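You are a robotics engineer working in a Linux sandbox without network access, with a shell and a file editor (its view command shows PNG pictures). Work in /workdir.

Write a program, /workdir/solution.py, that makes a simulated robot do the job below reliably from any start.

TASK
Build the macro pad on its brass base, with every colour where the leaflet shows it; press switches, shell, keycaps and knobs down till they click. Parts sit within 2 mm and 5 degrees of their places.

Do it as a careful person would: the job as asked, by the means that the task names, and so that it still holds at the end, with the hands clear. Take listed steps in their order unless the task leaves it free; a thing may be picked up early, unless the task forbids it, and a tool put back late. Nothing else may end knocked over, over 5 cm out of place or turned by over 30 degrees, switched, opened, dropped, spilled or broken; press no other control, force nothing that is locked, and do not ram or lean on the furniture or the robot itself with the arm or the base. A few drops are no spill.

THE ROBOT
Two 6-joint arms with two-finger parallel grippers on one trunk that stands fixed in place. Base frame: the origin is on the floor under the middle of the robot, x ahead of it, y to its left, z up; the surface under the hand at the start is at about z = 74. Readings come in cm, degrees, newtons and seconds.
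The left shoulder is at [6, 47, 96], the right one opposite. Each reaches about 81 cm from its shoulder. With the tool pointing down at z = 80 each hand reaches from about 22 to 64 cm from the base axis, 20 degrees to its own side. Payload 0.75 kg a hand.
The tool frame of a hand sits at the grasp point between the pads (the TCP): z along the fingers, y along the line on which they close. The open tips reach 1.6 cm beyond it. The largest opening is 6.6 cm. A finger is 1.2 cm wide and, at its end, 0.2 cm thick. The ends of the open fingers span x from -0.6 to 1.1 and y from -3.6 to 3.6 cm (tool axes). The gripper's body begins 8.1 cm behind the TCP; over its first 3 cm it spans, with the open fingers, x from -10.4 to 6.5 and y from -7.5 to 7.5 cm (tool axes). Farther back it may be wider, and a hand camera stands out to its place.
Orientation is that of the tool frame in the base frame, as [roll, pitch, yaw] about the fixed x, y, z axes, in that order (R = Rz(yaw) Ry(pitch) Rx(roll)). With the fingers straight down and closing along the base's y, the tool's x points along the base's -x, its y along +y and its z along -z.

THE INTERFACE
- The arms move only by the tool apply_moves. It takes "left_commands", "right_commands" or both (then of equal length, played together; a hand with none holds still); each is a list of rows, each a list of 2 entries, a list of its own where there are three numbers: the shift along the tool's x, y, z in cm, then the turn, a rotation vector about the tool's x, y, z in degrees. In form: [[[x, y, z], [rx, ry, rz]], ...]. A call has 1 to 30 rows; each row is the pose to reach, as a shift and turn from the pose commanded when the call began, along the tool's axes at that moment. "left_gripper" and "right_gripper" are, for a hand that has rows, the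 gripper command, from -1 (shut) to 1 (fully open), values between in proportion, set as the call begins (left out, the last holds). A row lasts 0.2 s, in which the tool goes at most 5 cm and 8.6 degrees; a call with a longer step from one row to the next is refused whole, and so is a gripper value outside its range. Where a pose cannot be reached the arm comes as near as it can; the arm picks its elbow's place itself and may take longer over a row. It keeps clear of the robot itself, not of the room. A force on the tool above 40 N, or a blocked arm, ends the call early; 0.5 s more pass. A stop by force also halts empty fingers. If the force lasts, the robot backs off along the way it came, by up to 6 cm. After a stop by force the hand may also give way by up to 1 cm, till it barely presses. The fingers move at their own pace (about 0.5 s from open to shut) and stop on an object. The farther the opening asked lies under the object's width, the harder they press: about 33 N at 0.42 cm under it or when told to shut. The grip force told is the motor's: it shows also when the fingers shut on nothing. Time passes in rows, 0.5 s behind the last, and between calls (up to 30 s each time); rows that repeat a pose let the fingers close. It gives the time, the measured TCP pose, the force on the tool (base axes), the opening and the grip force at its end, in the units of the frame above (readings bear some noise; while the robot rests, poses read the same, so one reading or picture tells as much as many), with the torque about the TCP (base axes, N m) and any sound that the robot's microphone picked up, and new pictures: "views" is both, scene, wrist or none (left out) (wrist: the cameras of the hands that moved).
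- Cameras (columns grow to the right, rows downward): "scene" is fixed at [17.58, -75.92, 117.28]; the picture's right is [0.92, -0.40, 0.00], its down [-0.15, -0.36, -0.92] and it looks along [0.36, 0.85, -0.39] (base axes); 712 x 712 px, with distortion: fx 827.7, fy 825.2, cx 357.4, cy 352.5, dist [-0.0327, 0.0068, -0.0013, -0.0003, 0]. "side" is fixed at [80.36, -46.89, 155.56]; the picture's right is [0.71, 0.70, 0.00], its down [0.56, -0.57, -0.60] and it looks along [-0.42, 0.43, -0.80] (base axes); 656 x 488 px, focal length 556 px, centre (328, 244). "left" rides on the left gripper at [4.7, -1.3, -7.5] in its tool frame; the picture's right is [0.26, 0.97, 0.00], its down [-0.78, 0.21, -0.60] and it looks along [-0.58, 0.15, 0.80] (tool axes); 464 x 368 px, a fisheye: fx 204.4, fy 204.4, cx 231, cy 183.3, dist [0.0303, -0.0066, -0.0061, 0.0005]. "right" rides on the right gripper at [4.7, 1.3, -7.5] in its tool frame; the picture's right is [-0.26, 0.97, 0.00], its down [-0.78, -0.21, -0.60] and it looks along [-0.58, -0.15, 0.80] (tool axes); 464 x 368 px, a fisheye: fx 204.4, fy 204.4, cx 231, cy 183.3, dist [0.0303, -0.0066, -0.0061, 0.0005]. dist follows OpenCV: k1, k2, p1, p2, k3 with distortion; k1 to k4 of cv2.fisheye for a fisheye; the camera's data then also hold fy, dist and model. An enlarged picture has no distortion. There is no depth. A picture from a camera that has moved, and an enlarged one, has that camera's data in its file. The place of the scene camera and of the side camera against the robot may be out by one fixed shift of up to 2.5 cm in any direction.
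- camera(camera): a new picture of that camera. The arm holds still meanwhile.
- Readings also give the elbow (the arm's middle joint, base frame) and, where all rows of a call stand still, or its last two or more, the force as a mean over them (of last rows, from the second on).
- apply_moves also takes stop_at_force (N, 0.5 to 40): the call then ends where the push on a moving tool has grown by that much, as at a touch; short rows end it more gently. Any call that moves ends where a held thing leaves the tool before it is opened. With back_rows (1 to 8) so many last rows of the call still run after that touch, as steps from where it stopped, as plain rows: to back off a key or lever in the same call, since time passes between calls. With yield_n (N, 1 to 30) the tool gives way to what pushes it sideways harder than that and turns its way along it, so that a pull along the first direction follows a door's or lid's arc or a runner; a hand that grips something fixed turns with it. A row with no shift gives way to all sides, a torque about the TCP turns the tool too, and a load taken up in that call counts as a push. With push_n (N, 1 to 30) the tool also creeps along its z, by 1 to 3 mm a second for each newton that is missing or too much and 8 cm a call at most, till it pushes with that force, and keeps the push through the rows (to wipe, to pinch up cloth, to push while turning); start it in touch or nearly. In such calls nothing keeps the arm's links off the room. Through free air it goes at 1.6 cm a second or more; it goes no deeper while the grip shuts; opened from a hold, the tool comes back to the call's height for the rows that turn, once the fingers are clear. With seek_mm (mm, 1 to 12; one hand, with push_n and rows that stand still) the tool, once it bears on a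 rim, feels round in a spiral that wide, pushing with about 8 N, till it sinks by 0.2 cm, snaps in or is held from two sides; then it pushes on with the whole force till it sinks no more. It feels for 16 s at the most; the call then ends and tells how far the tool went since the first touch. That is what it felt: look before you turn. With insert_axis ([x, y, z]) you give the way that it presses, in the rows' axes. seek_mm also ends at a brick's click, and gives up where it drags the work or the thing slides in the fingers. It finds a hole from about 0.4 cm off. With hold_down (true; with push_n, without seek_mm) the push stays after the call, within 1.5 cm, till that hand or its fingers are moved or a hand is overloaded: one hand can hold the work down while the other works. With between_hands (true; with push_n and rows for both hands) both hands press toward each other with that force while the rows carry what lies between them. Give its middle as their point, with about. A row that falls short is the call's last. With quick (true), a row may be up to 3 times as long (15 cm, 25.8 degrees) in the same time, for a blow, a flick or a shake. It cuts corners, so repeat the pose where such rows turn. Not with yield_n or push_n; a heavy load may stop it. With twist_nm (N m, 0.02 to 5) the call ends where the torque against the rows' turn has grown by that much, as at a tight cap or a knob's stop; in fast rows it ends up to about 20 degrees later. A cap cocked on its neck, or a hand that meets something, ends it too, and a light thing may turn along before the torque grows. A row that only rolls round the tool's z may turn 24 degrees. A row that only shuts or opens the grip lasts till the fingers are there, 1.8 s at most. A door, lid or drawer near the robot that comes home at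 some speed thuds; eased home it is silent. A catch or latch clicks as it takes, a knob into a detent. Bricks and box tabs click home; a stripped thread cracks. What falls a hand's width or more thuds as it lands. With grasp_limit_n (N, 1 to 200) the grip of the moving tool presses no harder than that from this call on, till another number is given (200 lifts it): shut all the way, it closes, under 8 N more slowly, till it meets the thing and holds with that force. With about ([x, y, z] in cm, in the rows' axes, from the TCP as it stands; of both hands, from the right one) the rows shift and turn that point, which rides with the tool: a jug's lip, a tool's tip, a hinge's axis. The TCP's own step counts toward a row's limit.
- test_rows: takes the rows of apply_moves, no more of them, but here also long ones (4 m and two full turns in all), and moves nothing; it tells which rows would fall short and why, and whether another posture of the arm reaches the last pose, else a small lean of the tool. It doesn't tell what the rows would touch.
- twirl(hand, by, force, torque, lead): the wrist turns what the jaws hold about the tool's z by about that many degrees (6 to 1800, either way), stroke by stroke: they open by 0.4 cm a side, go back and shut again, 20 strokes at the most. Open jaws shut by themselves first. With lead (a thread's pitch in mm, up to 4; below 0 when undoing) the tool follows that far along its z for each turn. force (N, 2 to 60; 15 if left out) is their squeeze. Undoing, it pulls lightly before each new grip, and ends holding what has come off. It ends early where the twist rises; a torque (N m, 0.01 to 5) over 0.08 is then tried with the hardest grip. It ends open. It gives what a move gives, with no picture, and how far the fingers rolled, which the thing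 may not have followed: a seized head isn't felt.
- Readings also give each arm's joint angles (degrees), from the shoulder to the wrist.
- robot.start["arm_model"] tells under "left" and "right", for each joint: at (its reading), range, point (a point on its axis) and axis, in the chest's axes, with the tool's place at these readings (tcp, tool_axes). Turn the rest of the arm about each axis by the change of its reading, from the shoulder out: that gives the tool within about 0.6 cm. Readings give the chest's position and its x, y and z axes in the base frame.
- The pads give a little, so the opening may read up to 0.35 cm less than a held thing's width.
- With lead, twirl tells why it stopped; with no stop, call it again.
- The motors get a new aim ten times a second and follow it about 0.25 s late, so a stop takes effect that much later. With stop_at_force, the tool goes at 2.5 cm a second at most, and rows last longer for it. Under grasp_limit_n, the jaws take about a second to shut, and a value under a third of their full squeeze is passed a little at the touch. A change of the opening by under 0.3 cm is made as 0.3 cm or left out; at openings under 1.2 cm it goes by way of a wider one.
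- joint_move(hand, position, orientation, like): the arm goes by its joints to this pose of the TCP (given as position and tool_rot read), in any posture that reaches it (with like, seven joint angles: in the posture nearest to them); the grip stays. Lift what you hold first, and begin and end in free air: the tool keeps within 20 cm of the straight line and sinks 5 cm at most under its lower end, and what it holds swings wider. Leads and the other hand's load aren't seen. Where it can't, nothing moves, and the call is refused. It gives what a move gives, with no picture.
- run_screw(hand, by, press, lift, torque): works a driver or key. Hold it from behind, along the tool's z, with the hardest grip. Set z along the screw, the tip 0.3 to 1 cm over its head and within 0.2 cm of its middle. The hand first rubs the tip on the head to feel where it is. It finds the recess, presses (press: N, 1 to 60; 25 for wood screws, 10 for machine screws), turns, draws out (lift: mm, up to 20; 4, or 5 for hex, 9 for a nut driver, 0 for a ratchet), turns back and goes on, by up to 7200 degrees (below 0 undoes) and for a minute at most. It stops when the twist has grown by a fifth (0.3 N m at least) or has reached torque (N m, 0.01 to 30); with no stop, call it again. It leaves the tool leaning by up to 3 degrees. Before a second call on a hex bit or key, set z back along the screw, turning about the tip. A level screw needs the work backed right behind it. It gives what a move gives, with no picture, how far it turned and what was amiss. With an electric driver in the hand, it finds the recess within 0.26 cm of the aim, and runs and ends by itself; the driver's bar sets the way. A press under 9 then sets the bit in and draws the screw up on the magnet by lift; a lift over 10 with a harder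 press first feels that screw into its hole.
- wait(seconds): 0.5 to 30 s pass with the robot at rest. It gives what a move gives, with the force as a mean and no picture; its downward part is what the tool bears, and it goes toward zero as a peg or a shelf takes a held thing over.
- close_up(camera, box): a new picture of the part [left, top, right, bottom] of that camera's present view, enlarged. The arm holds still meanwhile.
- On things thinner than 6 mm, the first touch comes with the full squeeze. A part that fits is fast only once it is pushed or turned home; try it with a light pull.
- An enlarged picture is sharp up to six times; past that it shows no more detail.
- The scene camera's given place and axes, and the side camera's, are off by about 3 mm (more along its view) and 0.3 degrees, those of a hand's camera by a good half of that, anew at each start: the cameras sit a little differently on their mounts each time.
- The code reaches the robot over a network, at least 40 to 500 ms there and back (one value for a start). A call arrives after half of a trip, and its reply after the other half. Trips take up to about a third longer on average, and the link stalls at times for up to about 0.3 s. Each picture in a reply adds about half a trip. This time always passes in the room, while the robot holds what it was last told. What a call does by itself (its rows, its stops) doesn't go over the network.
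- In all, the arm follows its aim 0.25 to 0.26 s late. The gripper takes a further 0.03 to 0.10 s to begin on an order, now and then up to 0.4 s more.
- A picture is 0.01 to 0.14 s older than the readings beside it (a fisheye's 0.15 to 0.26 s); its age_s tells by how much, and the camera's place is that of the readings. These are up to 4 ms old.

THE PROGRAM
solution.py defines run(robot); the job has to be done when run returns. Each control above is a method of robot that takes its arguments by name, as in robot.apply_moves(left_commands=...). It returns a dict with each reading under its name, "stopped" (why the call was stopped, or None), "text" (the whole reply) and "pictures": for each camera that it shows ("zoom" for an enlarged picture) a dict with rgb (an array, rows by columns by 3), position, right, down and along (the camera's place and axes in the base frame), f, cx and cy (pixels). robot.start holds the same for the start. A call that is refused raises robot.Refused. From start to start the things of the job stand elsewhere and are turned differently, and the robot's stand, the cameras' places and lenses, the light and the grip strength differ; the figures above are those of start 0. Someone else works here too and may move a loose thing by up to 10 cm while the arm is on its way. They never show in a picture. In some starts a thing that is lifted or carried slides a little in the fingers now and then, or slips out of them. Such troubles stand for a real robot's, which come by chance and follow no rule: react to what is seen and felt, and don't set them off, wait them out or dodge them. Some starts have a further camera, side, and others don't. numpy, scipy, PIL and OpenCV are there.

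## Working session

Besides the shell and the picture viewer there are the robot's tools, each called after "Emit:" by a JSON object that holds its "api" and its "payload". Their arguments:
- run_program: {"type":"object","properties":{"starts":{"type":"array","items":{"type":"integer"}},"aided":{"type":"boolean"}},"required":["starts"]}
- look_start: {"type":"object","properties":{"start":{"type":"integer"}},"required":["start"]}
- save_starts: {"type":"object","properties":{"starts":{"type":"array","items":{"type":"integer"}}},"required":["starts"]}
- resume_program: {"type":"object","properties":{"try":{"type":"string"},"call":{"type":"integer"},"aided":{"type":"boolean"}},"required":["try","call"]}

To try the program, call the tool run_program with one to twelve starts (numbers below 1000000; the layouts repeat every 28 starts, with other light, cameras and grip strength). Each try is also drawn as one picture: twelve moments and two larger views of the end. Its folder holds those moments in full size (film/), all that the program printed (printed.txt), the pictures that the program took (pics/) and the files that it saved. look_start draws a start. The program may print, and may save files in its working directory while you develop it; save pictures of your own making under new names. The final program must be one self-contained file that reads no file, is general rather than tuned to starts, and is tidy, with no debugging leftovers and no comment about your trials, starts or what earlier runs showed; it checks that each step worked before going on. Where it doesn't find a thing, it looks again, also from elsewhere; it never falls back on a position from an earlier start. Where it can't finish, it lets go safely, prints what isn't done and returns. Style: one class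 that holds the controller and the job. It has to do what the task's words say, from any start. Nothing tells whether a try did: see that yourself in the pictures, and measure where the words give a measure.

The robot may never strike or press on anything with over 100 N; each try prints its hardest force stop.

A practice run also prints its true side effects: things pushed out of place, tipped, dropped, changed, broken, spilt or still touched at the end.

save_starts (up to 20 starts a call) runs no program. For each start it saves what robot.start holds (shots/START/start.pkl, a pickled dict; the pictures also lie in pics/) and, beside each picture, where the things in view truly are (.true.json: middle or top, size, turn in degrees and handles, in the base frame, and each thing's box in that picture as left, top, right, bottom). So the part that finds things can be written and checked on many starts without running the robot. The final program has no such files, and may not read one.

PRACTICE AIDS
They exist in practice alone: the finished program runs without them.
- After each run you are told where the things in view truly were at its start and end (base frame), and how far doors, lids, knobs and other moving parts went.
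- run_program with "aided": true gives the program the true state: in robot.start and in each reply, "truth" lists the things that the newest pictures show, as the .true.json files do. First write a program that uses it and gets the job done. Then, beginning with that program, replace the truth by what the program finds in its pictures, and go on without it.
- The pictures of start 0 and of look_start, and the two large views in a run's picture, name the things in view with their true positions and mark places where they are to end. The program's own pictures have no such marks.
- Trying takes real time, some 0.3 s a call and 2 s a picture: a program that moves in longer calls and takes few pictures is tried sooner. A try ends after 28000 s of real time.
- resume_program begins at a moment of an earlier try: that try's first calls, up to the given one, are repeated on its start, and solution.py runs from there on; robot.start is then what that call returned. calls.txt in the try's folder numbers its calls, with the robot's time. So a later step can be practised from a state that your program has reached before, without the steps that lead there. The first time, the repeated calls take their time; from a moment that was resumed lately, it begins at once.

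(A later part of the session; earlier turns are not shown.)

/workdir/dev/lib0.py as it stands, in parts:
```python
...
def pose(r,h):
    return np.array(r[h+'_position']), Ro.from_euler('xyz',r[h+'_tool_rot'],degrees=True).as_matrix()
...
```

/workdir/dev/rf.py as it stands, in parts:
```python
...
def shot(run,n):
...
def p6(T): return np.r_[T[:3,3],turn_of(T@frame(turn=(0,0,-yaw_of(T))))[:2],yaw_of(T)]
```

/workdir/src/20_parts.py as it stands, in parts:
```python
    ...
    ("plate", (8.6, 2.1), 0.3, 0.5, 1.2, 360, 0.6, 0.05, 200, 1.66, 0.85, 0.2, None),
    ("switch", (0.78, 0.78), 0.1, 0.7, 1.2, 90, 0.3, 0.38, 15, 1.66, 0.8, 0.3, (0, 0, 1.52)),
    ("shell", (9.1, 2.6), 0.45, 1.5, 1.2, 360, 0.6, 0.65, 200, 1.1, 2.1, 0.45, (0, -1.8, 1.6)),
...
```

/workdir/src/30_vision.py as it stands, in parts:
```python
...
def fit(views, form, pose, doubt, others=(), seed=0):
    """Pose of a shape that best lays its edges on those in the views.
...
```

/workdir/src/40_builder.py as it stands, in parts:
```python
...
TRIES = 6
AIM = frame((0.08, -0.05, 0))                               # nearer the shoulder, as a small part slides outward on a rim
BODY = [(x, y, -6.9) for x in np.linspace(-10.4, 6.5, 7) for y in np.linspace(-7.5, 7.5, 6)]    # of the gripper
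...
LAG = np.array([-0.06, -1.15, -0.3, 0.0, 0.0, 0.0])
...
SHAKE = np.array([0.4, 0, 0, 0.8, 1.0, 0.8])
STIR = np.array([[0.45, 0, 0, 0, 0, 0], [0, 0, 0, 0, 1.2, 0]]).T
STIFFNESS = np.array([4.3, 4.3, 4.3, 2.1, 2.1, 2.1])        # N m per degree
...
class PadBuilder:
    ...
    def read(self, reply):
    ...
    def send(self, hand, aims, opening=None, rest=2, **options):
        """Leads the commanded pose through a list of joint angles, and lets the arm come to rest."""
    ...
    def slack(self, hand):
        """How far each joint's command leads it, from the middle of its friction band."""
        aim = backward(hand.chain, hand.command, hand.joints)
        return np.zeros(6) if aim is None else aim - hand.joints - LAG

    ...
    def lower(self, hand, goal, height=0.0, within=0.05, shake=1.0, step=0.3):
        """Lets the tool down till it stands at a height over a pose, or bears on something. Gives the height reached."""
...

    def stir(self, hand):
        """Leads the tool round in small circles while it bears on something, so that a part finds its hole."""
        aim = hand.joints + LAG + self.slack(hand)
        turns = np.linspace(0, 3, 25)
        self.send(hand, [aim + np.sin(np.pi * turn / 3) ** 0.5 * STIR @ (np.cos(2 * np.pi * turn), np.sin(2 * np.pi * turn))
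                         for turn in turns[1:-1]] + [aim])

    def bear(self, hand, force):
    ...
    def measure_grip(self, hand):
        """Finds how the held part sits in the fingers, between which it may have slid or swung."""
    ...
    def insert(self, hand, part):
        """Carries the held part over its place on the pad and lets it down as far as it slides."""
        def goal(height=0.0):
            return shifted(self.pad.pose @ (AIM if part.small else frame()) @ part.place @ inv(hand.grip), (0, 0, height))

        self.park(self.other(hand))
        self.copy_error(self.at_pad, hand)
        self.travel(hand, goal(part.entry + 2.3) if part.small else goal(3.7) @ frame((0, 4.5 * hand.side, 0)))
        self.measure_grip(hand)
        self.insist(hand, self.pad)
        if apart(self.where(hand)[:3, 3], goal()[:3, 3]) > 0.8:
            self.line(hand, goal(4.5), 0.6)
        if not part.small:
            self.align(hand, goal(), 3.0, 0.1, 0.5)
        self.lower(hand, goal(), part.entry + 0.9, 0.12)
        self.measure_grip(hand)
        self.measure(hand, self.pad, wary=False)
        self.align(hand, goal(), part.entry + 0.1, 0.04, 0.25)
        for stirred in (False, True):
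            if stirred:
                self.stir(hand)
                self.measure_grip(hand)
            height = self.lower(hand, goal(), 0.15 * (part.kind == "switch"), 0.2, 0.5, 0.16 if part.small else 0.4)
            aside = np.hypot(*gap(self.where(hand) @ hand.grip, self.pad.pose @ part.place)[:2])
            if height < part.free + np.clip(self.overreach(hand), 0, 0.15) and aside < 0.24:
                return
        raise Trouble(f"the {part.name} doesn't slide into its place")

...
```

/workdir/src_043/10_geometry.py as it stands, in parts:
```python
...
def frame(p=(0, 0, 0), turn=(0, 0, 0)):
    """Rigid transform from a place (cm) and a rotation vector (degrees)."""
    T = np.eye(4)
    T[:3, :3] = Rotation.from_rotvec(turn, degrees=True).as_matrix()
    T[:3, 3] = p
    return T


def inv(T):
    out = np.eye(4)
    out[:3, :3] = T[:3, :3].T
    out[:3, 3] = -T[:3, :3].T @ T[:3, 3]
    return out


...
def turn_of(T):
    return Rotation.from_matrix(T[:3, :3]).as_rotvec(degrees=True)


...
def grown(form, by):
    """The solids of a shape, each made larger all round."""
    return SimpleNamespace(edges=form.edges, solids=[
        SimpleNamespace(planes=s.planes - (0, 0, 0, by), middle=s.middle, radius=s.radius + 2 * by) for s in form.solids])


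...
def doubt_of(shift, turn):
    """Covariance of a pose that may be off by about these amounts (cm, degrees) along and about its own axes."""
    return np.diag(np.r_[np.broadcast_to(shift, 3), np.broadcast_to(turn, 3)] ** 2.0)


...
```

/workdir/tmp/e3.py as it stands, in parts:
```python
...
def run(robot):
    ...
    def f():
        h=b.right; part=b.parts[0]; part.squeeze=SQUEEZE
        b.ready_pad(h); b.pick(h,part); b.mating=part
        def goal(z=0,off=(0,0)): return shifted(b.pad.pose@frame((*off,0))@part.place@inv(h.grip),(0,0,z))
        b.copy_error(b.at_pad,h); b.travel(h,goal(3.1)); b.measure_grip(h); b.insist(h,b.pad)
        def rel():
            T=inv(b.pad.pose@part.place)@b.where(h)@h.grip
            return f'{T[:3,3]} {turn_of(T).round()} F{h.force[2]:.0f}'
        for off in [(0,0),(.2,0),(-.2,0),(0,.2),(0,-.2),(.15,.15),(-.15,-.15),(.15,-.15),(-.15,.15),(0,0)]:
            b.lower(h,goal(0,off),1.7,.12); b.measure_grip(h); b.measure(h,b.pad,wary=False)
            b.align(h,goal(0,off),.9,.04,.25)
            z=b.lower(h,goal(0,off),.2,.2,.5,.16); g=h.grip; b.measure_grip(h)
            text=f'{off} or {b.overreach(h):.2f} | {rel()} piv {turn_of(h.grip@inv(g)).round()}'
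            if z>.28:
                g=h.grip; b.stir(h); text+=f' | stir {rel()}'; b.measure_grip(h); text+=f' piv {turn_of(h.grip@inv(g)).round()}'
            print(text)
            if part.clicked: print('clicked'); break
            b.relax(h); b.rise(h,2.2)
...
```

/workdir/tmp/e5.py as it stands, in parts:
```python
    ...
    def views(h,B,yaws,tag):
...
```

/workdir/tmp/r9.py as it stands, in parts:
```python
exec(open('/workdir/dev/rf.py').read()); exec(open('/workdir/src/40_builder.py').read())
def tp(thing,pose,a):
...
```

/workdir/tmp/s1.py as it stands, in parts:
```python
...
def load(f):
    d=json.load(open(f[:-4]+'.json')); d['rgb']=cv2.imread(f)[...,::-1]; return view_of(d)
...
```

Emit:
{"api": "resume_program", "payload": {"try": "043_start251", "call": 276, "aided": true}}

```text
start 251: the program ran to its end; ended at 1028 s after 354 calls; force stops 0; side effects: mp switch teal is still touched; picture: runs/044_start251/film.png
truly, at the start (base frame, cm): green pad board middle [60.0, 31.5, 76.4], turned -90.0 degrees; silver pad plate middle [68.1, 31.5, 75.4], turned -90.0 degrees; cream pad shell middle [47.9, 31.0, 76.2], turned 123.0 degrees; teal pad switch middle [61.6, -26.0, 75.8], turned -89.0 degrees; orange pad switch middle [61.3, -13.4, 75.8], turned -89.0 degrees; purple pad switch middle [61.7, -30.2, 75.8], turned -89.0 degrees; pink pad switch middle [61.4, -17.6, 75.8], turned -89.0 degrees; white pad switch middle [61.5, -21.8, 75.8], turned -89.0 degrees; red pad keycap middle [56.4, -17.5, 75.0], turned -89.0 degrees; yellow pad keycap middle [56.7, -30.7, 75.0], turned -89.0 degrees; green pad keycap middle [56.5, -21.9, 75.0], turned -89.0 degrees; blue pad keycap middle [56.3, -13.1, 75.0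], turned -89.0 degrees; grey pad keycap middle [56.6, -26.3, 75.0], turned -89.0 degrees; gold pad knob middle [51.6, -25.5, 75.1], turned -89.0 degrees; silver pad knob middle [51.4, -18.5, 75.1], turned -89.0 degrees; black key parts tray middle [56.5, -21.9, 74.7], turned -89.0 degrees
truly, at the end (base frame, cm): green pad board middle [28.2, -3.0, 76.7], turned -90.0 degrees; silver pad plate middle [28.2, -3.0, 76.0], turned -90.0 degrees; cream pad shell middle [38.9, 30.2, 76.2], turned 120.0 degrees; teal pad switch middle [28.3, 3.3, 78.7], turned -90.0 degrees; orange pad switch middle [53.9, -19.7, 75.8], turned -88.0 degrees; purple pad switch middle [54.7, -36.5, 75.8], turned -87.0 degrees; pink pad switch middle [54.0, -23.9, 75.8], turned -87.0 degrees; white pad switch middle [54.3, -28.1, 75.8], turned -86.0 degrees; red pad keycap middle [49.4, -24.0, 75.0], turned -87.0 degrees; yellow pad keycap middle [49.8, -37.1, 75.0], turned -87.0 degrees; green pad keycap middle [49.4, -28.3, 75.0], turned -87.0 degrees; blue pad keycap middle [49.0, -19.6, 75.0], turned -87.0 degrees; grey pad keycap middle [49.6, -32.7, 75.0], turned -87.0 degrees; gold pad knob middle [44.6, -32.0, 75.1], turned -88.0 degrees; silver pad knob middle [44.3, -25.1, 75.1], turned -87.0 degrees; brass pad base middle [28.2, -3.0, 75.1], turned -90.0 degrees
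(0, 0) or -0.04 | [0.05 0.11 0.25] [-1. -2. -0.] F1 piv [0. 0. 0.]
(0.2, 0) or -0.02 | [0.16 0.13 0.44] [-1. -1. -0.] F10 piv [ 0. -0.  0.] | stir [0.15 0.09 0.06] [-1. -2. -0.] F2 piv [-1.  1. -0.]
(-0.2, 0) or 0.01 | [-0.19 -0.07  0.46] [-1. -2. -0.] F6 piv [0. 0. 0.] | stir [-0.2   0.02  0.47] [-1. -2. -0.] F3 piv [-0. -0.  0.]
(0, 0.2) or 0.02 | [0.   0.22 0.46] [-1. -2. -0.] F4 piv [ 0. -0.  0.] | stir [-0.15  0.28  0.45] [-1. -1. -0.] F12 piv [-0. -0.  0.]
(0, -0.2) or 0.01 | [-0.02 -0.14  0.48] [-1. -0. -0.] F7 piv [-0. -2.  0.] | stir [-0.02  0.05  0.42] [-1. -0. -0.] F6 piv [-0.  1.  0.]
(0.15, 0.15) or 0.03 | [0.02 0.09 0.42] [-0.  0. -0.] F11 piv [ 0. -1.  0.] | stir [0.16 0.19 0.11] [-0. -0. -0.] F3 piv [-0. -1. -0.]
(-0.15, -0.15) or 0.03 | [-0.11 -0.11  0.48] [-1. -0. -0.] F7 piv [ 0. -1.  0.] | stir [-0.15  0.07  0.43] [-0. -0. -0.] F9 piv [-0.  0. -0.]
(0.15, -0.15) or -0.01 | [0.08 0.11 0.07] [-1.  2. -0.] F2 piv [-0. -3.  0.]
(-0.15, 0.15) or 0.04 | [-0.17  0.22  0.47] [-1. -1. -0.] F6 piv [ 0. -1. -0.] | stir [-0.31  0.27  0.44] [-1. -0. -0.] F8 piv [-0.  0.  0.]
(0, 0) or 0.05 | [-0.09 -0.01  0.46] [-1. -1. -0.] F11 piv [ 0. -1.  0.] | stir [0.11 0.19 0.31] [-1. -1. -0.] F7 piv [-1.  1.  0.]
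```

```bash
cd /workdir
python3 -W ignore tmp/in2.py 043 switch all > tmp/o.txt; python3 - <<'E'
import re,numpy as np,collections
R=collections.defaultdict(list); S=collections.defaultdict(list)
for l in open('/workdir/tmp/o.txt'):
    if 'True' not in l: continue
    m=re.findall(r'xy (\S+) (\S+) h(\S+) F(\S+)',l)[-1]; x,y,h,F=map(float,m); o=float(re.findall(r'or (\S+)',l)[-1])
    p=(0.08-y,-0.05+x,h-o); R[l.split()[2]].append(p); S[l.split()[0]].append(p)
np.set_printoptions(precision=2,suppress=True)
for k,v in R.items(): print(k,len(v),np.mean(v,0),np.std(v,0))
for k,v in S.items(): print(k,np.array(v)[:,0],np.array(v)[:,1])
E
```

```text
teal 11 [ 0.04 -0.02  0.14] [0.08 0.06 0.07]
orange 11 [ 0.03 -0.03  0.17] [0.05 0.07 0.05]
purple 11 [ 0.06 -0.02  0.14] [0.05 0.07 0.05]
pink 10 [ 0.04 -0.01  0.15] [0.04 0.08 0.09]
white 11 [ 0.05 -0.04  0.2 ] [0.04 0.04 0.06]
224 [-0.03 -0.06  0.11 -0.03  0.07] [ 0.   -0.09 -0.09  0.03 -0.09]
225 [ 0.02  0.01  0.06 -0.02 -0.01] [ 0.   -0.02 -0.09  0.   -0.02]
231 [ 0.01 -0.03  0.07  0.04  0.06] [-0.03  0.02  0.07  0.06 -0.03]
236 [0.01 0.02 0.04 0.05 0.07] [ 0.05  0.05  0.    0.02 -0.04]
237 [0.09 0.01 0.05 0.1  0.05] [ 0.02 -0.01 -0.03 -0.07 -0.03]
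243 [ 0.05  0.1  -0.01  0.06 -0.01] [-0.13 -0.21 -0.03 -0.05 -0.09]
244 [0.16 0.08 0.11 0.05 0.14] [-0.08 -0.01  0.06  0.13  0.07]
247 [0.12 0.08 0.07 0.05] [ 0.01  0.02 -0.01 -0.04]
248 [-0.14  0.    0.14  0.05  0.02] [-0.05 -0.06 -0.18 -0.17 -0.04]
249 [0.05 0.12 0.1  0.06 0.07] [ 0.09 -0.05  0.05 -0.02 -0.06]
250 [ 0.05  0.04 -0.04  0.08  0.02] [-0.05  0.06 -0.01 -0.04 -0.02]
```

```bash
cd /workdir && python3 - <<'E'
p='src/40_builder.py'; s=open(p).read()
s=s.replace('''    def stir(self, hand):
        """Leads the tool round in small circles while it bears on something, so that a part finds its hole."""
        aim = hand.joints + LAG + self.slack(hand)
        turns = np.linspace(0, 3, 25)
        self.send(hand, [aim + np.sin(np.pi * turn / 3) ** 0.5 * STIR @ (np.cos(2 * np.pi * turn), np.sin(2 * np.pi * turn))
                         for turn in turns[1:-1]] + [aim])
''','''    def stir(self, hand, size):
        """Leads the tool round in small circles while it bears on something, so that a part finds its hole."""
        aim = hand.joints + LAG + self.slack(hand)
        angles = np.linspace(0, 6 * np.pi, 25)[1:-1]
        circles = size * np.sin(angles / 6) ** 0.5 * (np.cos(angles), np.sin(angles))
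        self.send(hand, [*(aim + circles.T @ STIR), aim])
''')
s=s.replace("STIR = np.array([[0.45, 0, 0, 0, 0, 0], [0, 0, 0, 0, 1.2, 0]]).T","STIR = np.array([[0.45, 0, 0, 0, 0, 0], [0, 0, 0, 0, 1.2, 0]])")
s=s.replace('''        for stirred in (False, True):
            if stirred:
                self.stir(hand)
''','''        for size in (0, 1, 1.6):
            if size:
                self.stir(hand, size)
''')
s=s.replace("AIM = frame((0.08, -0.05, 0)) ","AIM = frame((0.05, -0.02, 0)) ")
open(p,'w').write(s)
p='src/20_parts.py'; s=open(p).read()
s=s.replace("90, 0.3, 0.38, 15, 1.66","90, 0.3, 0.38, 30, 1.66")
open(p,'w').write(s)
p='tmp/e3.py'; s=open(p).read()
s=s.replace("[(0,0),(.2,0),(-.2,0),(0,.2),(0,-.2),(.15,.15),(-.15,-.15),(.15,-.15),(-.15,.15),(0,0)]","[(.13+.26*np.cos(a),.12+.26*np.sin(a)) for a in np.radians(np.arange(0,720,45))]")
s=s.replace("text=f'{off} or","text=f'or")
s=s.replace("""            if z>.28:
                g=h.grip; b.stir(h); text+=f' | stir {rel()}'; b.measure_grip(h); text+=f' piv {turn_of(h.grip@inv(g)).round()}'
""","""            for size in (1,1.6):
                if z>.28:
                    g=h.grip; b.stir(h,size); text+=f' | stir {rel()}'; b.measure_grip(h); text+=f' piv {np.linalg.norm(turn_of(h.grip@inv(g))):.0f}'
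                    z=b.lower(h,goal(0,off),.2,.2,.5,.16); text+=f' z {z:.2f}'
""").replace("{T[:3,3]} {turn_of(T).round()} F","{T[:3,3]} F").replace("piv {turn_of(h.grip@inv(g)).round()}","")
open(p,'w').write(s)
E
./build.sh dev/hook.py tmp/e3.py
```

```text
(no output)
```

Emit:
{"api": "resume_program", "payload": {"try": "043_start251", "call": 276, "aided": true}}

```text
start 251: the program ran to its end; ended at 1459 s after 581 calls; force stops 0; side effects: mp switch teal is still touched; picture: runs/045_start251/film.png
truly, at the start (base frame, cm): green pad board middle [60.0, 31.5, 76.4], turned -90.0 degrees; silver pad plate middle [68.1, 31.5, 75.4], turned -90.0 degrees; cream pad shell middle [47.9, 31.0, 76.2], turned 123.0 degrees; teal pad switch middle [61.6, -26.0, 75.8], turned -89.0 degrees; orange pad switch middle [61.3, -13.4, 75.8], turned -89.0 degrees; purple pad switch middle [61.7, -30.2, 75.8], turned -89.0 degrees; pink pad switch middle [61.4, -17.6, 75.8], turned -89.0 degrees; white pad switch middle [61.5, -21.8, 75.8], turned -89.0 degrees; red pad keycap middle [56.4, -17.5, 75.0], turned -89.0 degrees; yellow pad keycap middle [56.7, -30.7, 75.0], turned -89.0 degrees; green pad keycap middle [56.5, -21.9, 75.0], turned -89.0 degrees; blue pad keycap middle [56.3, -13.1, 75.0], turned -89.0 degrees; grey pad keycap middle [56.6, -26.3, 75.0], turned -89.0 degrees; gold pad knob middle [51.6, -25.5, 75.1], turned -89.0 degrees; silver pad knob middle [51.4, -18.5, 75.1], turned -89.0 degrees; black key parts tray middle [56.5, -21.9, 74.7], turned -89.0 degrees
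truly, at the end (base frame, cm): green pad board middle [28.2, -3.0, 76.7], turned -91.0 degrees; silver pad plate middle [28.2, -3.0, 76.0], turned -91.0 degrees; cream pad shell middle [38.9, 30.2, 76.2], turned 120.0 degrees; teal pad switch middle [28.4, 3.6, 79.1], turned -90.0 degrees; orange pad switch middle [53.8, -19.7, 75.8], turned -88.0 degrees; purple pad switch middle [54.6, -36.5, 75.8], turned -87.0 degrees; pink pad switch middle [54.0, -23.9, 75.8], turned -88.0 degrees; white pad switch middle [54.2, -28.1, 75.8], turned -87.0 degrees; red pad keycap middle [49.1, -23.9, 75.0], turned -87.0 degrees; yellow pad keycap middle [49.7, -37.1, 75.0], turned -88.0 degrees; green pad keycap middle [49.3, -28.3, 75.0], turned -87.0 degrees; blue pad keycap middle [48.9, -19.6, 75.0], turned -87.0 degrees; grey pad keycap middle [49.5, -32.7, 75.0], turned -87.0 degrees; gold pad knob middle [44.6, -32.0, 75.1], turned -87.0 degrees; silver pad knob middle [44.2, -25.1, 75.1], turned -88.0 degrees; brass pad base middle [28.2, -3.0, 75.1], turned -91.0 degrees
or -0.13 | [0.4  0.11 0.41] F8  | stir [0.35 0.09 0.39] F13 piv 3 z 0.45 | stir [ 0.41 -0.02  0.02] F7 piv 0 z 0.02
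or -0.06 | [0.16 0.34 0.47] F9  | stir [-0.06  0.46  0.45] F9 piv 0 z 0.47 | stir [0.4  0.19 0.06] F7 piv 1 z 0.05
or -0.04 | [0.04 0.4  0.5 ] F6  | stir [-0.07  0.59  0.49] F6 piv 1 z 0.47 | stir [0.16 0.58 0.43] F5 piv 0 z 0.47
or 0.02 | [-0.07  0.38  0.47] F8  | stir [-0.08  0.52  0.45] F8 piv 0 z 0.44 | stir [-0.08  0.63  0.44] F11 piv 0 z 0.46
or 0.04 | [-0.07  0.14  0.47] F10  | stir [-0.11  0.33  0.45] F13 piv 0 z 0.46 | stir [-0.1   0.38  0.44] F13 piv 0 z 0.45
or 0.07 | [-0.07 -0.06  0.47] F6  | stir [-0.11  0.06  0.47] F13 piv 0 z 0.48 | stir [-0.11  0.18  0.44] F8 piv 0 z 0.44
or 0.08 | [-0.04 -0.11  0.46] F7  | stir [-0.02  0.07  0.45] F9 piv 0 z 0.45 | stir [0.02 0.12 0.43] F7 piv 1 z 0.45
or 0.11 | [ 0.21 -0.1   0.46] F5  | stir [0.09 0.08 0.43] F9 piv 0 z 0.43 | stir [0.45 0.04 0.21] F14 piv 1 z 0.21
or 0.14 | [0.46 0.09 0.3 ] F5  | stir [0.42 0.12 0.29] F10 piv 0 z 0.32 | stir [0.41 0.13 0.32] F14 piv 0 z 0.29
or 0.13 | [0.26 0.42 0.49] F6  | stir [0.16 0.59 0.47] F4 piv 1 z 0.45 | stir [0.32 0.17 0.3 ] F11 piv 1 z 0.35
or 0.15 | [0.05 0.45 0.42] F9  | stir [-0.04  0.58  0.45] F4 piv 1 z 0.47 | stir [0.04 0.41 0.41] F9 piv 2 z 0.48
or 0.17 | [-0.11  0.34  0.45] F11  | stir [-0.13  0.46  0.45] F12 piv 0 z 0.46 | stir [-0.15  0.63  0.44] F8 piv 0 z 0.47
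or 0.18 | [-0.12  0.11  0.43] F8  | stir [-0.11  0.24  0.42] F11 piv 0 z 0.41 | stir [-0.19  0.4   0.4 ] F17 piv 0 z 0.43
or 0.18 | [-0.14 -0.1   0.44] F12  | stir [-0.12 -0.06  0.42] F8 piv 1 z 0.44 | stir [-0.15 -0.02  0.39] F10 piv 2 z 0.43
or 0.21 | [ 0.08 -0.16  0.45] F7  | stir [ 0.08 -0.03  0.42] F12 piv 0 z 0.42 | stir [-0.03 -0.03  0.42] F6 piv 0 z 0.46
or 0.23 | [ 0.36 -0.13  0.38] F7  | stir [ 0.35 -0.09  0.38] F12 piv 0 z 0.39 | stir [ 0.45 -0.12  0.39] F11 piv 1 z 0.38
```

```bash
cd /workdir && grep -v "lower\|measure_grip" runs/045_start251/log.txt | sed -e 's/^ *//' -e 's/  */ /g' | cut -c1-150 | head -40; echo;  grep -v "lower\|measure_grip" runs/044_start251/log.txt | sed -e 's/^ *//' -e 's/  */ /g' | cut -c1-150 | sed -n '2,7p;14,24p'
```

```text
[276] > ready_pad right
MOVED 278 black case parts tray [50.8, 31.5, 74.7] -90.0 -> [51.0, 30.0, 74.7] -93.0 tilt 0 [74.0, 75.4]
[281] v84 measure brass base [ 28.07 -3.33 73.99 -0.74 -0.5 -92.35] d [-0.25 -0.45 -0. -0.74 -0.51 -2.17] 0.73 e873 0.4s 
[281] v85 measure brass base [ 28.07 -3.33 73.99 -0.83 -0.8 -92.36] d [ 0.01 -0. -0. -0.08 -0.29 -0. ] 0.73 e873 1.8s 
err [-0. -0.1 -0.01 -0.29] tilt 0.0/0 hand [ 0.32 0.27 -0.11 -1.54 -0.09 2.01]
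[284] v86 measure brass base [ 28.48 -2.99 73.98 -0.12 -0.14 -90.65] d [ 0.18 -0.09 -0.01 -0.12 -0.13 -0.36] 0.66 e871 0.2s 
[284] v87 measure brass base [ 28.48 -2.99 73.98 -0.15 -0.34 -90.66] d [ 0.01 -0. -0. -0.02 -0.21 -0.01] 0.66 e873 1.9s 
err [ 0. -0.1 -0.01 -0.34] tilt 0.0/0 hand [ 0.18 0.33 -0.1 -1.41 -0.13 2.21]
[284] > haul black key tray
[284] > drag right black key tray
[284] > seize right black key tray hold [ 0. -8.6 0.75 0. 0. 0. ] cost -0.75
[287] v88 measure black key tray [ 56.48 -21.81 73.76 0.96 0.55 -88.5 ] d [ 0.2 -0.17 -0.24 0.96 0.55 -0.5 ] 0.78 e224 0.1s 
[287] v89 measure black key tray [ 56.48 -21.82 73.75 1.14 0.54 -88.48] d [ 0. -0.01 -0.01 0.18 -0.01 0.02] 0.78 e225 0.1s 
err [-0.08 0.14 -0. 0.76] tilt 0.0/0 hand [ 0.16 0.34 -0.07 -1.61 -0.19 2.3 ]
grip 0.25 [0.7 0.1 1.8]
MOVED 297 teal pad switch [61.3, -25.9, 75.8] -89.0 -> [54.7, -32.2, 75.9] -87.0 tilt 1 [75.0, 76.8]
MOVED 297 orange pad switch [60.9, -13.4, 75.8] -88.0 -> [54.0, -19.6, 76.0] -87.0 tilt 1 [75.0, 76.9]
MOVED 297 purple pad switch [61.5, -30.1, 75.8] -88.0 -> [55.0, -36.3, 75.9] -86.0 tilt 1 [74.9, 76.8]
MOVED 297 pink pad switch [61.0, -17.5, 75.8] -88.0 -> [54.3, -23.8, 75.9] -87.0 tilt 1 [75.0, 76.8]
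MOVED 297 white pad switch [61.2, -21.7, 75.8] -88.0 -> [54.5, -28.0, 75.9] -86.0 tilt 1 [75.0, 76.8]
MOVED 297 red pad keycap [56.1, -17.5, 75.0] -88.0 -> [49.3, -23.8, 75.1] -87.0 tilt 1 [74.5, 75.7]
MOVED 297 yellow pad keycap [56.5, -30.7, 75.0] -88.0 -> [50.0, -37.0, 75.1] -87.0 tilt 1 [74.5, 75.6]
MOVED 297 green pad keycap [56.3, -21.9, 75.0] -88.0 -> [49.6, -28.2, 75.1] -87.0 tilt 1 [74.5, 75.7]
MOVED 297 blue pad keycap [55.9, -13.1, 75.0] -88.0 -> [49.1, -19.4, 75.2] -87.0 tilt 1 [74.6, 75.7]
MOVED 297 grey pad keycap [56.4, -26.3, 75.0] -88.0 -> [49.8, -32.6, 75.1] -87.0 tilt 1 [74.5, 75.7]
MOVED 297 gold pad knob [51.3, -25.5, 75.1] -88.0 -> [44.7, -32.0, 75.3] -87.0 tilt 1 [74.5, 76.1]
MOVED 297 silver pad knob [51.1, -18.5, 75.1] -88.0 -> [44.4, -25.0, 75.3] -87.0 tilt 1 [74.6, 76.1]
[298] > let_go right
[304] v90 measure black key tray [ 49.29 -28.18 73.91 -0.09 0.29 -87.27] d [-0.29 0.14 -0.09 -0.09 0.29 0.47] 0.82 e235 0.1s 
[304] v91 measure black key tray [ 49.29 -28.18 73.91 -0.08 0.27 -87.26] d [-0. -0. -0. 0.01 -0.02 0.01] 0.82 e236 0.2s 
err [ 0.05 0.04 -0. -0.49] tilt 0.0/0 hand [ 0.2 0.32 -0.06 -1.67 -0.3 2.2 ]
[304] > look_out right [ 49.45 -28.26 74. ]
[307] v92 confirm silver knob [ 44.1 -24.48 74.77 0.84 0.2 -90. ] d [-0.16 -0.25 0.37 0.84 0.2 0. ] 0.59 e39 0.1s 
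err [-0.28 0.51 0.31 -1.99] tilt 0.6/0 hand [ 0.19 0.32 -0.08 -1.95 -0.27 2.21]
[308] v93 confirm pink switch [ 53.88 -23.25 75.4 0.28 -0.67 -86.92] d [-0.13 -0.07 0.2 0.53 -0.59 3.07] 0.61 e66 0.1s 
err [-0.29 0.52 0.46 0.08] tilt 0.5/0 hand [ 0.2 0.33 -0.09 -1.96 -0.09 2.21]
[309] v94 confirm white switch [ 53.93 -27.48 75.59 0.06 0.89 -85.64] d [-0.27 0.01 0.39 0.44 0.82 4.34] 0.59 e67 0.1s 
err [-0.42 0.51 0.68 0.36] tilt 0.7/0 hand [ 0.19 0.33 -0.12 -2.04 -0.21 2.21]
[310] v95 confirm yellow keycap [ 49.88 -36.48 74.17 -0.03 0.01 -87.66] d [ 0.03 -0.02 -0.23 0.34 0.07 2.33] 0.79 e43 0.1s 
err [-0.12 0.51 -0.22 0.34] tilt 0.0/0 hand [ 0.19 0.33 -0.11 -2.05 -0.21 2.21]

MOVED 278 black case parts tray [50.8, 31.5, 74.7] -90.0 -> [51.0, 30.0, 74.7] -93.0 tilt 0 [74.0, 75.4]
[281] v84 measure brass base [ 28.11 -3.36 74.01 -0.78 -0.5 -92.37] d [-0.21 -0.48 0.02 -0.77 -0.51 -2.2 ] 0.73 e865 0.3s 
[281] v85 measure brass base [ 28.11 -3.36 74.01 -0.85 -0.72 -92.38] d [ 0.01 -0. -0. -0.07 -0.22 -0. ] 0.73 e872 1.3s 
err [ 0. -0.1 -0.01 -0.29] tilt 0.0/0 hand [ 0.29 0.29 -0.12 -1.53 -0.11 2.03]
[284] v86 measure brass base [ 28.43 -2.95 73.96 -0.1 -0.15 -90.57] d [ 0.13 -0.05 -0.03 -0.1 -0.14 -0.28] 0.66 e862 0.2s 
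[284] v87 measure brass base [ 28.44 -2.95 73.95 -0.12 -0.34 -90.58] d [ 0.01 -0. -0. -0.02 -0.19 -0.01] 0.66 e863 1.5s 
err [-0.08 0.15 -0. 0.75] tilt 0.0/0 hand [ 0.17 0.33 -0.07 -1.58 -0.2 2.29]
grip 0.25 [-2.4 -1.4 1.4]
MOVED 302 teal pad switch [61.3, -26.0, 75.8] -88.0 -> [54.6, -32.2, 75.9] -87.0 tilt 0 [74.9, 76.8]
MOVED 302 orange pad switch [61.0, -13.4, 75.8] -88.0 -> [54.0, -19.6, 75.9] -87.0 tilt 0 [75.0, 76.8]
MOVED 302 purple pad switch [61.5, -30.2, 75.8] -88.0 -> [54.9, -36.4, 75.8] -87.0 tilt 0 [74.9, 76.8]
MOVED 302 pink pad switch [61.1, -17.6, 75.8] -89.0 -> [54.2, -23.8, 75.9] -87.0 tilt 0 [75.0, 76.8]
MOVED 302 white pad switch [61.2, -21.8, 75.8] -87.0 -> [54.4, -28.0, 75.9] -86.0 tilt 0 [75.0, 76.8]
MOVED 302 red pad keycap [56.2, -17.5, 75.0] -88.0 -> [49.3, -23.8, 75.1] -87.0 tilt 0 [74.5, 75.7]
MOVED 302 yellow pad keycap [56.5, -30.7, 75.0] -88.0 -> [50.0, -37.0, 75.0] -87.0 tilt 0 [74.4, 75.6]
MOVED 302 green pad keycap [56.3, -21.9, 75.0] -88.0 -> [49.6, -28.2, 75.1] -87.0 tilt 0 [74.5, 75.6]
MOVED 302 blue pad keycap [56.2, -13.1, 75.0] -88.0 -> [49.2, -19.4, 75.1] -87.0 tilt 0 [74.5, 75.7]
```

```bash
cd /workdir && for r in 044 045; do awk '/seize right teal/{f=1} f' runs/${r}_start251/log.txt | grep -A1 "measure brass" | grep -v "^--" | sed -e 's/^ *//' -e 's/  */ /g' -e 's/measure brass base//' | cut -c1-150 | head -16; echo; done
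```

```text
[342] v109  [ 28.44 -2.89 73.96 0.04 -0.28 -90.19] d [ 0.11 0. -0.03 0.04 -0.26 0.21] 0.69 e801 0.2s 
[342] v110  [ 28.44 -2.89 73.96 0.1 -0.43 -90.18] d [ 0.01 0. -0.01 0.07 -0.15 0.01] 0.69 e806 1.7s 
err [ 0.02 -0.09 -0.01 -0.67] tilt 0.0/0 hand [ 0.16 0.34 -0.08 -1.35 -0.03 1.66]
[349] v112  [ 28.38 -2.88 74.01 0.01 -0.1 -90.75] d [ 0.06 0.01 0.02 0.02 -0.08 -0.07] 0.67 e776 0.1s 
err [ 0.02 -0.09 -0.01 -0.75] tilt 0.0/0 hand [ 0.13 0.33 -0.09 -1.29 -0. 1.6 ]
[371] v115  [ 28.33 -2.98 74. 0.08 -0.21 -90.77] d [ 0.01 -0.09 0.01 0.08 -0.19 -0.02] 0.66 e692 0.1s 
err [ 0.03 -0.09 -0.01 -0.74] tilt 0.0/0 hand [ 0.13 0.38 -0.1 -1.19 0.06 1.62]
[398] v119  [ 28.27 -2.85 73.98 0.04 0.55 -90.49] d [-0.06 0.04 -0.02 0.05 0.58 0.25] 0.54 e538 0.4s 
err [ 0.13 0.11 -0.01 -0.69] tilt 0.0/0 hand [ 0.15 0.36 -0.1 -1.58 -0.03 1.56]
[421] v123  [ 28.32 -2.9 74. 0.03 0.15 -90.58] d [-0.01 -0.01 0.01 0.04 0.18 0.1 ] 0.54 e532 0.4s 
err [ 0.13 0.11 -0.01 -0.69] tilt 0.0/0 hand [ 0.15 0.37 -0.1 -1.68 -0.07 1.5 ]
[443] v127  [ 28.31 -2.87 73.94 0.23 0.81 -90.88] d [-0.02 0.02 -0.05 0.24 0.83 -0.19] 0.45 e372 0.4s NO
[449] lower 6 (0.9, 0.04) [ 0.02 0.05 0.61 -1.49 0.77 0.08] [ 0.9 2. -0.6] 1.43
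[477] v131  [ 28.34 -2.88 74. 0.04 0.06 -90.82] d [ 0.01 0.01 0.01 0.05 0.08 -0.12] 0.55 e515 0.4s 
err [ 0.13 0.11 -0.01 -0.69] tilt 0.0/0 hand [ 0.13 0.36 -0.12 -1.74 -0.06 1.57]
[508] v135  [ 28.34 -2.92 73.95 0.17 0.02 -90.79] d [ 0.02 -0.03 -0.04 0.18 0.04 -0.1 ] 0.52 e490 0.4s 

[342] v109  [ 28.45 -2.85 73.99 0.02 -0.27 -90.15] d [ 0.12 0.04 -0. 0.02 -0.25 0.29] 0.69 e801 0.2s 
[342] v110  [ 28.45 -2.85 73.99 0.07 -0.41 -90.14] d [ 0. 0. -0. 0.05 -0.14 0.01] 0.69 e803 1.7s 
err [ 0.02 -0.09 -0.01 -0.71] tilt 0.0/0 hand [ 0.15 0.3 -0.1 -1.36 -0.05 1.6 ]
[350] v112  [ 28.39 -2.89 73.99 0.03 -0.19 -90.79] d [ 0.07 -0. 0. 0.04 -0.16 -0.09] 0.66 e678 0.2s 
err [ 0.02 -0.09 -0.01 -0.74] tilt 0.0/0 hand [ 0.1 0.31 -0.1 -1.26 0.03 1.59]
[383] v117  [ 28.17 -2.83 73.98 0.2 1.21 -90.38] d [-0.16 0.06 -0.01 0.21 1.24 0.36] 0.53 e476 0.4s 
err [ 0.22 0.31 -0.01 -0.73] tilt 0.0/0 hand [ 0.17 0.27 -0.1 -2.17 -0.19 1.43]
[408] v122  [ 28.33 -2.85 73.98 0.2 0.69 -90.91] d [ 0.01 0.05 -0.01 0.21 0.72 -0.18] 0.53 e479 0.4s 
err [ 0.22 0.31 -0.01 -0.76] tilt 0.0/0 hand [ 0.13 0.25 -0.11 -2.64 -0.23 1.48]
[442] v127  [ 28.36 -2.88 74.04 -0.02 -0. -90.7 ] d [ 0.03 0.01 0.05 -0.01 0.02 0.05] 0.59 e626 0.4s 
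err [ 0.22 0.31 -0.01 -0.77] tilt 0.0/0 hand [ 0.11 0.24 -0.14 -2.63 -0.27 1.43]
[470] v132  [ 28.33 -2.88 74. 0.05 0.31 -90.8 ] d [ 0. 0.01 0.01 0.05 0.34 -0.03] 0.58 e599 0.2s 
err [ 0.22 0.21 -0.01 -0.78] tilt 0.0/0 hand [ 0.09 0.23 -0.15 -2.82 -0.31 1.42]
[498] v137  [ 28.34 -2.86 74. 0.12 0.34 -90.92] d [ 0.01 0.03 0.01 0.13 0.37 -0.13] 0.54 e530 0.2s 
err [ 0.22 0.21 -0.01 -0.81] tilt 0.0/0 hand [ 0.07 0.22 -0.16 -3.01 -0.32 1.43]
[522] v142  [ 28.34 -2.87 74.03 -0.07 -0.27 -90.98] d [ 0.01 0.02 0.04 -0.06 -0.24 -0.17] 0.58 e613 0.3s 
```

```bash
cd /workdir
awk '/seize right teal/{f=1} f' runs/043_start251/log.txt | grep -A1 "measure brass\|stir\|TROUBLE" | grep -v "^--\|measure_grip\|recover" | sed -e 's/^ *//' -e 's/  */ /g' -e 's/measure brass base//' | cut -c1-130 | head -56
```

```text
[338] v109  [ 28.43 -2.88 73.97 0. -0.18 -90.24] d [ 0.1 0.02 -0.02 0.01 -0.15 0.21] 0.67 e754 0.1s 
[338] v110  [ 28.43 -2.88 73.96 0.05 -0.28 -90.22] d [ 0. 0. -0.01 0.05 -0.11 0.02] 0.67 e758 1.1s 
err [ 0.02 -0.1 -0.01 -0.71] tilt 0.0/0 hand [ 0.15 0.33 -0.08 -1.43 -0.07 1.68]
[345] v112  [ 28.36 -2.9 74.01 0.08 -0.12 -90.73] d [ 0.03 0. 0.02 0.09 -0.1 -0.01] 0.65 e685 0.1s 
err [ 0.02 -0.1 -0.01 -0.75] tilt 0.0/0 hand [ 0.13 0.33 -0.1 -1.39 -0. 1.64]
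[364] > stir right
[373] v115  [ 28.38 -2.86 74.05 -0.02 0.62 -90.72] d [ 0.05 0.04 0.06 -0.01 0.64 0.03] 0.50 e512 0.5s 
err [ 0.09 -0.06 -0.01 -0.76] tilt 0.0/0 hand [ 0.11 0.33 -0.14 -1.8 -0.22 1.59]
[374] TROUBLE in assemble: the teal switch doesn't lie in its place
[387] v119  [ 28.33 -2.91 73.92 0.05 1.16 -90.88] d [-0.06 -0.05 -0.07 0.06 1.18 -0.12] 0.57 e703 0.5s 
err [ 0.12 -0.09 -0.01 -0.86] tilt 0.0/0 hand [ 0.08 0.35 -0.08 -2.8 -0.6 1.61]
[436] v133  [ 28.46 -2.94 74.03 0.17 0.53 -90.84] d [ 0.05 -0.04 0.04 0.18 0.56 0.09] 0.68 e772 0.2s 
[436] v134  [ 28.45 -2.94 74.04 0.28 0.95 -90.81] d [-0.01 0. 0.02 0.11 0.42 0.03] 0.69 e794 1.5s 
err [ 0.14 -0.11 -0.01 -0.94] tilt 0.0/0 hand [ 0.04 0.38 -0.12 -3.17 -0.68 1.43]
[444] v136  [ 28.42 -2.91 74. 0.15 0.27 -91. ] d [-0.02 -0.01 0.01 0.16 0.29 -0.06] 0.65 e696 0.1s 
err [ 0.14 -0.11 -0.01 -0.95] tilt 0.0/0 hand [ 0.04 0.39 -0.14 -3.38 -0.67 1.45]
[462] v137  [ 28.43 -2.9 74.03 -0.01 -0.21 -90.82] d [-0.02 0.01 0.04 0. -0.19 0.14] 0.60 e719 0.6s 
err [ 0.12 -0.1 -0.01 -0.83] tilt 0.0/0 hand [ 0.04 0.39 -0.16 -3.27 -0.64 1.45]
[463] TROUBLE in assemble: the teal switch doesn't lie in its place
[471] v140  [ 28.41 -2.92 73.96 -0.03 -0.09 -90.83] d [-0.01 -0.02 -0.03 -0.02 -0.07 0. ] 0.60 e754 0.6s 
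err [ 0.11 -0.12 -0.01 -0.82] tilt 0.0/0 hand [ 0.04 0.39 -0.14 -3.23 -0.61 1.46]
[494] v148  [ 28.42 -2.9 74. -0.06 -0.9 -90.75] d [ 0.02 0.01 0.01 -0.05 -0.88 0.04] 0.63 e696 0.1s 
[494] v149  [ 28.45 -2.9 73.98 -0.1 -1.99 -90.76] d [ 0.03 -0. -0.02 -0.03 -1.09 -0.01] 0.68 e789 1.5s 
err [ 0.08 -0.1 -0.01 -0.77] tilt 0.0/0 hand [ 0.06 0.39 -0.14 -2.69 -0.44 1.49]
[500] v151  [ 28.36 -2.95 73.96 -0.06 -0.77 -90.9 ] d [-0.02 -0.05 -0.03 -0.05 -0.75 -0.13] 0.64 e669 0.1s 
err [ 0.07 -0.11 -0.01 -0.78] tilt 0.0/0 hand [ 0.09 0.42 -0.11 -2.25 -0.27 1.57]
[507] > stir right
[516] v153  [ 28.38 -2.8 74.01 -0.02 -0.06 -90.66] d [ 0.01 0.1 0.02 -0.01 -0.04 0.12] 0.59 e691 0.6s 
err [ 0.07 -0.02 -0.01 -0.68] tilt 0.0/0 hand [ 0.09 0.41 -0.13 -2.22 -0.27 1.56]
[517] TROUBLE in assemble: the teal switch doesn't lie in its place
[525] v156  [ 28.35 -2.86 73.96 -0.06 -0.04 -90.73] d [-0.02 -0.04 -0.03 -0.05 -0.02 -0.05] 0.60 e757 0.6s 
err [ 0.06 -0.05 -0.01 -0.72] tilt 0.0/0 hand [ 0.09 0.41 -0.1 -2.2 -0.28 1.57]
[544] v164  [ 28.39 -2.77 74.04 0.14 -0.35 -90.61] d [ 0.02 0.08 0.05 0.15 -0.33 0.07] 0.67 e770 0.1s 
[544] v165  [ 28.4 -2.76 74.04 0.32 -0.74 -90.58] d [ 0.01 0.01 -0.01 0.19 -0.39 0.03] 0.68 e789 1.5s 
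err [ 0.06 -0.04 -0.01 -0.64] tilt 0.0/0 hand [ 0.09 0.37 -0.16 -2.03 -0.09 1.6 ]
[550] v167  [ 28.45 -2.81 74.05 -0.06 -0.43 -90.68] d [ 0.09 0.03 0.06 -0.05 -0.41 -0.04] 0.67 e750 0.1s 
err [ 0.06 -0.03 -0.01 -0.67] tilt 0.0/0 hand [ 0.04 0.35 -0.2 -1.7 -0.01 1.56]
[569] > stir right
[573] TROUBLE in insert: the teal switch doesn't slide into its place
[580] v170  [ 28.46 -2.82 74.12 0.15 -0.04 -90.64] d [ 0.1 0.01 0.13 0.17 -0.02 0.03] 0.69 e792 0.1s 
[580] v171  [ 28.46 -2.82 74.12 0.41 0.04 -90.64] d [-0. 0.01 -0. 0.25 0.08 -0. ] 0.69 e801 1.7s 
err [ 0.07 -0.04 -0.01 -0.67] tilt 0.0/0 hand [ 0.02 0.42 -0.24 -2.1 -0.13 1.55]
[587] v173  [ 28.38 -2.85 74. 0.01 -0.03 -90.81] d [ 0.01 -0.01 0.01 0.02 -0. -0.13] 0.67 e757 0.1s 
err [ 0.07 -0.04 -0.01 -0.7 ] tilt 0.0/0 hand [ 0.01 0.43 -0.24 -2.1 -0.12 1.6 ]
[595] > stir right
[604] v175  [ 28.46 -2.82 74.01 0.03 0.66 -91.38] d [ 0.09 0.02 0.02 0.04 0.68 -0.68] 0.56 e649 0.6s 
err [ 0.08 -0.02 -0.01 -0.29] tilt 0.0/0 hand [-0.02 0.43 -0.26 -2.49 -0.27 1.63]
[605] TROUBLE in assemble: the teal switch doesn't lie in its place
[687] v211  [ 28.54 -2.69 73.95 0.52 0.97 -90.61] d [ 0.01 0.13 -0.04 0.53 0.99 0.74] 0.68 e841 0.4s 
[687] v212  [ 28.53 -2.69 73.95 0.53 1.08 -90.61] d [-0. 0. 0. 0.01 0.11 0. ] 0.69 e845 2.1s 
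err [ 0.16 -0. -0.01 -0.16] tilt 0.0/0 hand [-0.01 -0.29 -0.18 1.9 -1.4 -2.36]
[693] v213  [ 28.55 -2.8 74. 0.02 -0.08 -91.05] d [-0.01 0.01 0. 0.03 -0.06 0.11] 0.67 e932 0.2s 
err [ 0.16 0. -0.01 -0.15] tilt 0.0/0 hand [ 0.01 -0.29 -0.19 1.85 -1.4 -2.42]
[708] v214  [ 53.63 4.88 74.07 0.25 -1.19 -92.47] d [-0.13 -0.03 0.07 0.26 -1.19 -1.18] 0.71 e865 0.3s 
[708] v215  [ 53.64 4.88 74.07 0.23 -1.47 -92.46] d [ 0.01 -0. -0. -0.01 -0.28 0.01] 0.72 e877 1.7s 
err [ 0.05 -0.02 0. -0.18] tilt 0.0/0 hand [ 0.06 -0.28 -0.28 1.05 -0.67 -2.13]
```

```bash
cd /workdir && cat > tmp/w1.py <<'E'
exec(open('/workdir/dev/rf.py').read())
run=sys.argv[1]
for n in map(int,sys.argv[2:]):
    d=shot(run,n); others=[(grown(f,.03 if i==0 else .1),p) for i,(f,p) in enumerate(d.others)]
    fs=[fit(d.views,d.form,d.found.pose@frame(turn=(0,t,0)),doubt_of(.3,2),others,s) for s,t in enumerate((0,-1.5,1.5))]
    fs=[fit(d.views,d.form,f.pose,doubt_of(.3,2),others,7) for f in fs]
    f=max(fs,key=lambda f:f.evidence)
    raw=lambda P:p6(d.views[0].reading@inv(np.array(MOUNT))@inv(d.views[0].T)@P) if 0 else p6(d.views[0].reading@MOUNT@inv(d.views[0].T)@P@frame((-6.4,0,2.16)))
    st=pickle.load(open(sorted(glob.glob(glob.glob(f'/workdir/runs/{run}*')[0]+'/state_*'))[0],'rb')); MOUNT=st['hands'][1].mount
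    print(n,len(d.views),'z%.1f'%d.views[0].reading[2,3],'used',raw(d.found.pose),'%.2f %.0f'%(d.found.score,d.found.evidence),'wide',raw(f.pose),'%.2f'%f.score,[round(x.evidence) for x in fs],np.sqrt(f.doubt.diagonal()).round(2))
E
python3 -W ignore tmp/w1.py 043_start251 109 112 115 119 133 136 137 148 151 153 164 167 170 173 175
```

```text
109 2 z80.8 used [ 28.15   3.21  76.22   0.51   1.29 -92.37] 0.67 754 wide [ 28.15   3.21  76.22   0.51   1.08 -92.35] 0.67 [757, 765, 764] [0.01 0.01 0.02 0.22 0.28 0.06]
112 2 z79.2 used [ 28.21   3.19  76.25   0.6    1.21 -92.42] 0.65 685 wide [ 28.21   3.19  76.25   0.66   1.13 -92.41] 0.65 [684, 684, 684] [0.01 0.01 0.01 0.18 0.2  0.06]
115 2 z80.4 used [ 28.26   3.25  76.3    0.57   1.88 -92.36] 0.50 512 wide [ 28.27   3.28  76.31  -0.31   3.33 -92.3 ] 0.54 [591, 595, 591] [0.01 0.01 0.02 0.2  0.23 0.06]
119 2 z80.4 used [ 28.24   3.19  76.22   0.63   2.88 -92.48] 0.57 703 wide [ 28.24   3.19  76.23   0.61   3.21 -92.47] 0.58 [713, 713, 712] [0.01 0.01 0.02 0.19 0.21 0.06]
133 2 z80.7 used [ 28.27   3.15  76.28   0.8    3.3  -92.39] 0.68 772 wide [ 28.28   3.15  76.32   0.96   3.81 -92.36] 0.69 [795, 794, 792] [0.01 0.01 0.02 0.21 0.28 0.06]
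136 2 z79.2 used [ 28.34   3.13  76.3    0.87   3.42 -92.45] 0.65 696 wide [ 28.34   3.13  76.31   1.     3.63 -92.45] 0.66 [709, 709, 708] [0.01 0.01 0.01 0.18 0.21 0.06]
137 2 z80.7 used [ 28.21   3.17  76.33   0.8    3.14 -92.29] 0.60 719 wide [ 28.21   3.17  76.33   0.79   2.96 -92.29] 0.60 [722, 722, 722] [0.01 0.01 0.02 0.19 0.22 0.05]
148 2 z80.9 used [ 28.17   3.17  76.29   0.68   2.27 -92.25] 0.63 696 wide [ 28.16   3.17  76.27   0.6    0.97 -92.25] 0.68 [794, 794, 794] [0.01 0.01 0.02 0.21 0.29 0.06]
151 2 z78.9 used [ 28.25   3.09  76.25   0.64   1.86 -92.4 ] 0.64 669 wide [ 28.24   3.1   76.23   0.54   1.09 -92.43] 0.66 [709, 709, 709] [0.01 0.01 0.01 0.18 0.2  0.06]
153 2 z80.3 used [ 28.21   3.22  76.28   0.67   2.09 -92.24] 0.59 691 wide [ 28.21   3.22  76.29   0.64   2.05 -92.24] 0.59 [691, 691, 691] [0.01 0.01 0.02 0.19 0.21 0.06]
164 2 z80.7 used [ 28.18   3.26  76.32   0.79   1.76 -92.23] 0.67 770 wide [ 28.18   3.26  76.34   0.96   1.3  -92.2 ] 0.69 [789, 789, 789] [0.01 0.01 0.02 0.22 0.28 0.06]
167 2 z79.0 used [ 28.33   3.25  76.36   0.69   1.45 -92.28] 0.67 750 wide [ 28.32   3.25  76.36   0.75   1.21 -92.29] 0.67 [750, 750, 750] [0.01 0.01 0.01 0.19 0.23 0.05]
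170 2 z80.7 used [ 28.28   3.2   76.41   0.84   1.96 -92.27] 0.69 792 wide [ 28.28   3.2   76.43   1.17   2.05 -92.29] 0.69 [800, 800, 800] [0.01 0.01 0.02 0.21 0.27 0.06]
173 2 z79.2 used [ 28.34   3.17  76.4    0.78   1.93 -92.37] 0.67 757 wide [ 28.34   3.17  76.4    0.81   1.93 -92.38] 0.67 [760, 759, 759] [0.01 0.01 0.02 0.18 0.23 0.05]
175 2 z80.6 used [ 28.48   3.2   76.4    0.82   2.61 -92.99] 0.56 649 wide [ 28.49   3.2   76.42   0.91   3.55 -93.01] 0.59 [714, 714, 714] [0.01 0.01 0.02 0.2  0.22 0.06]
```

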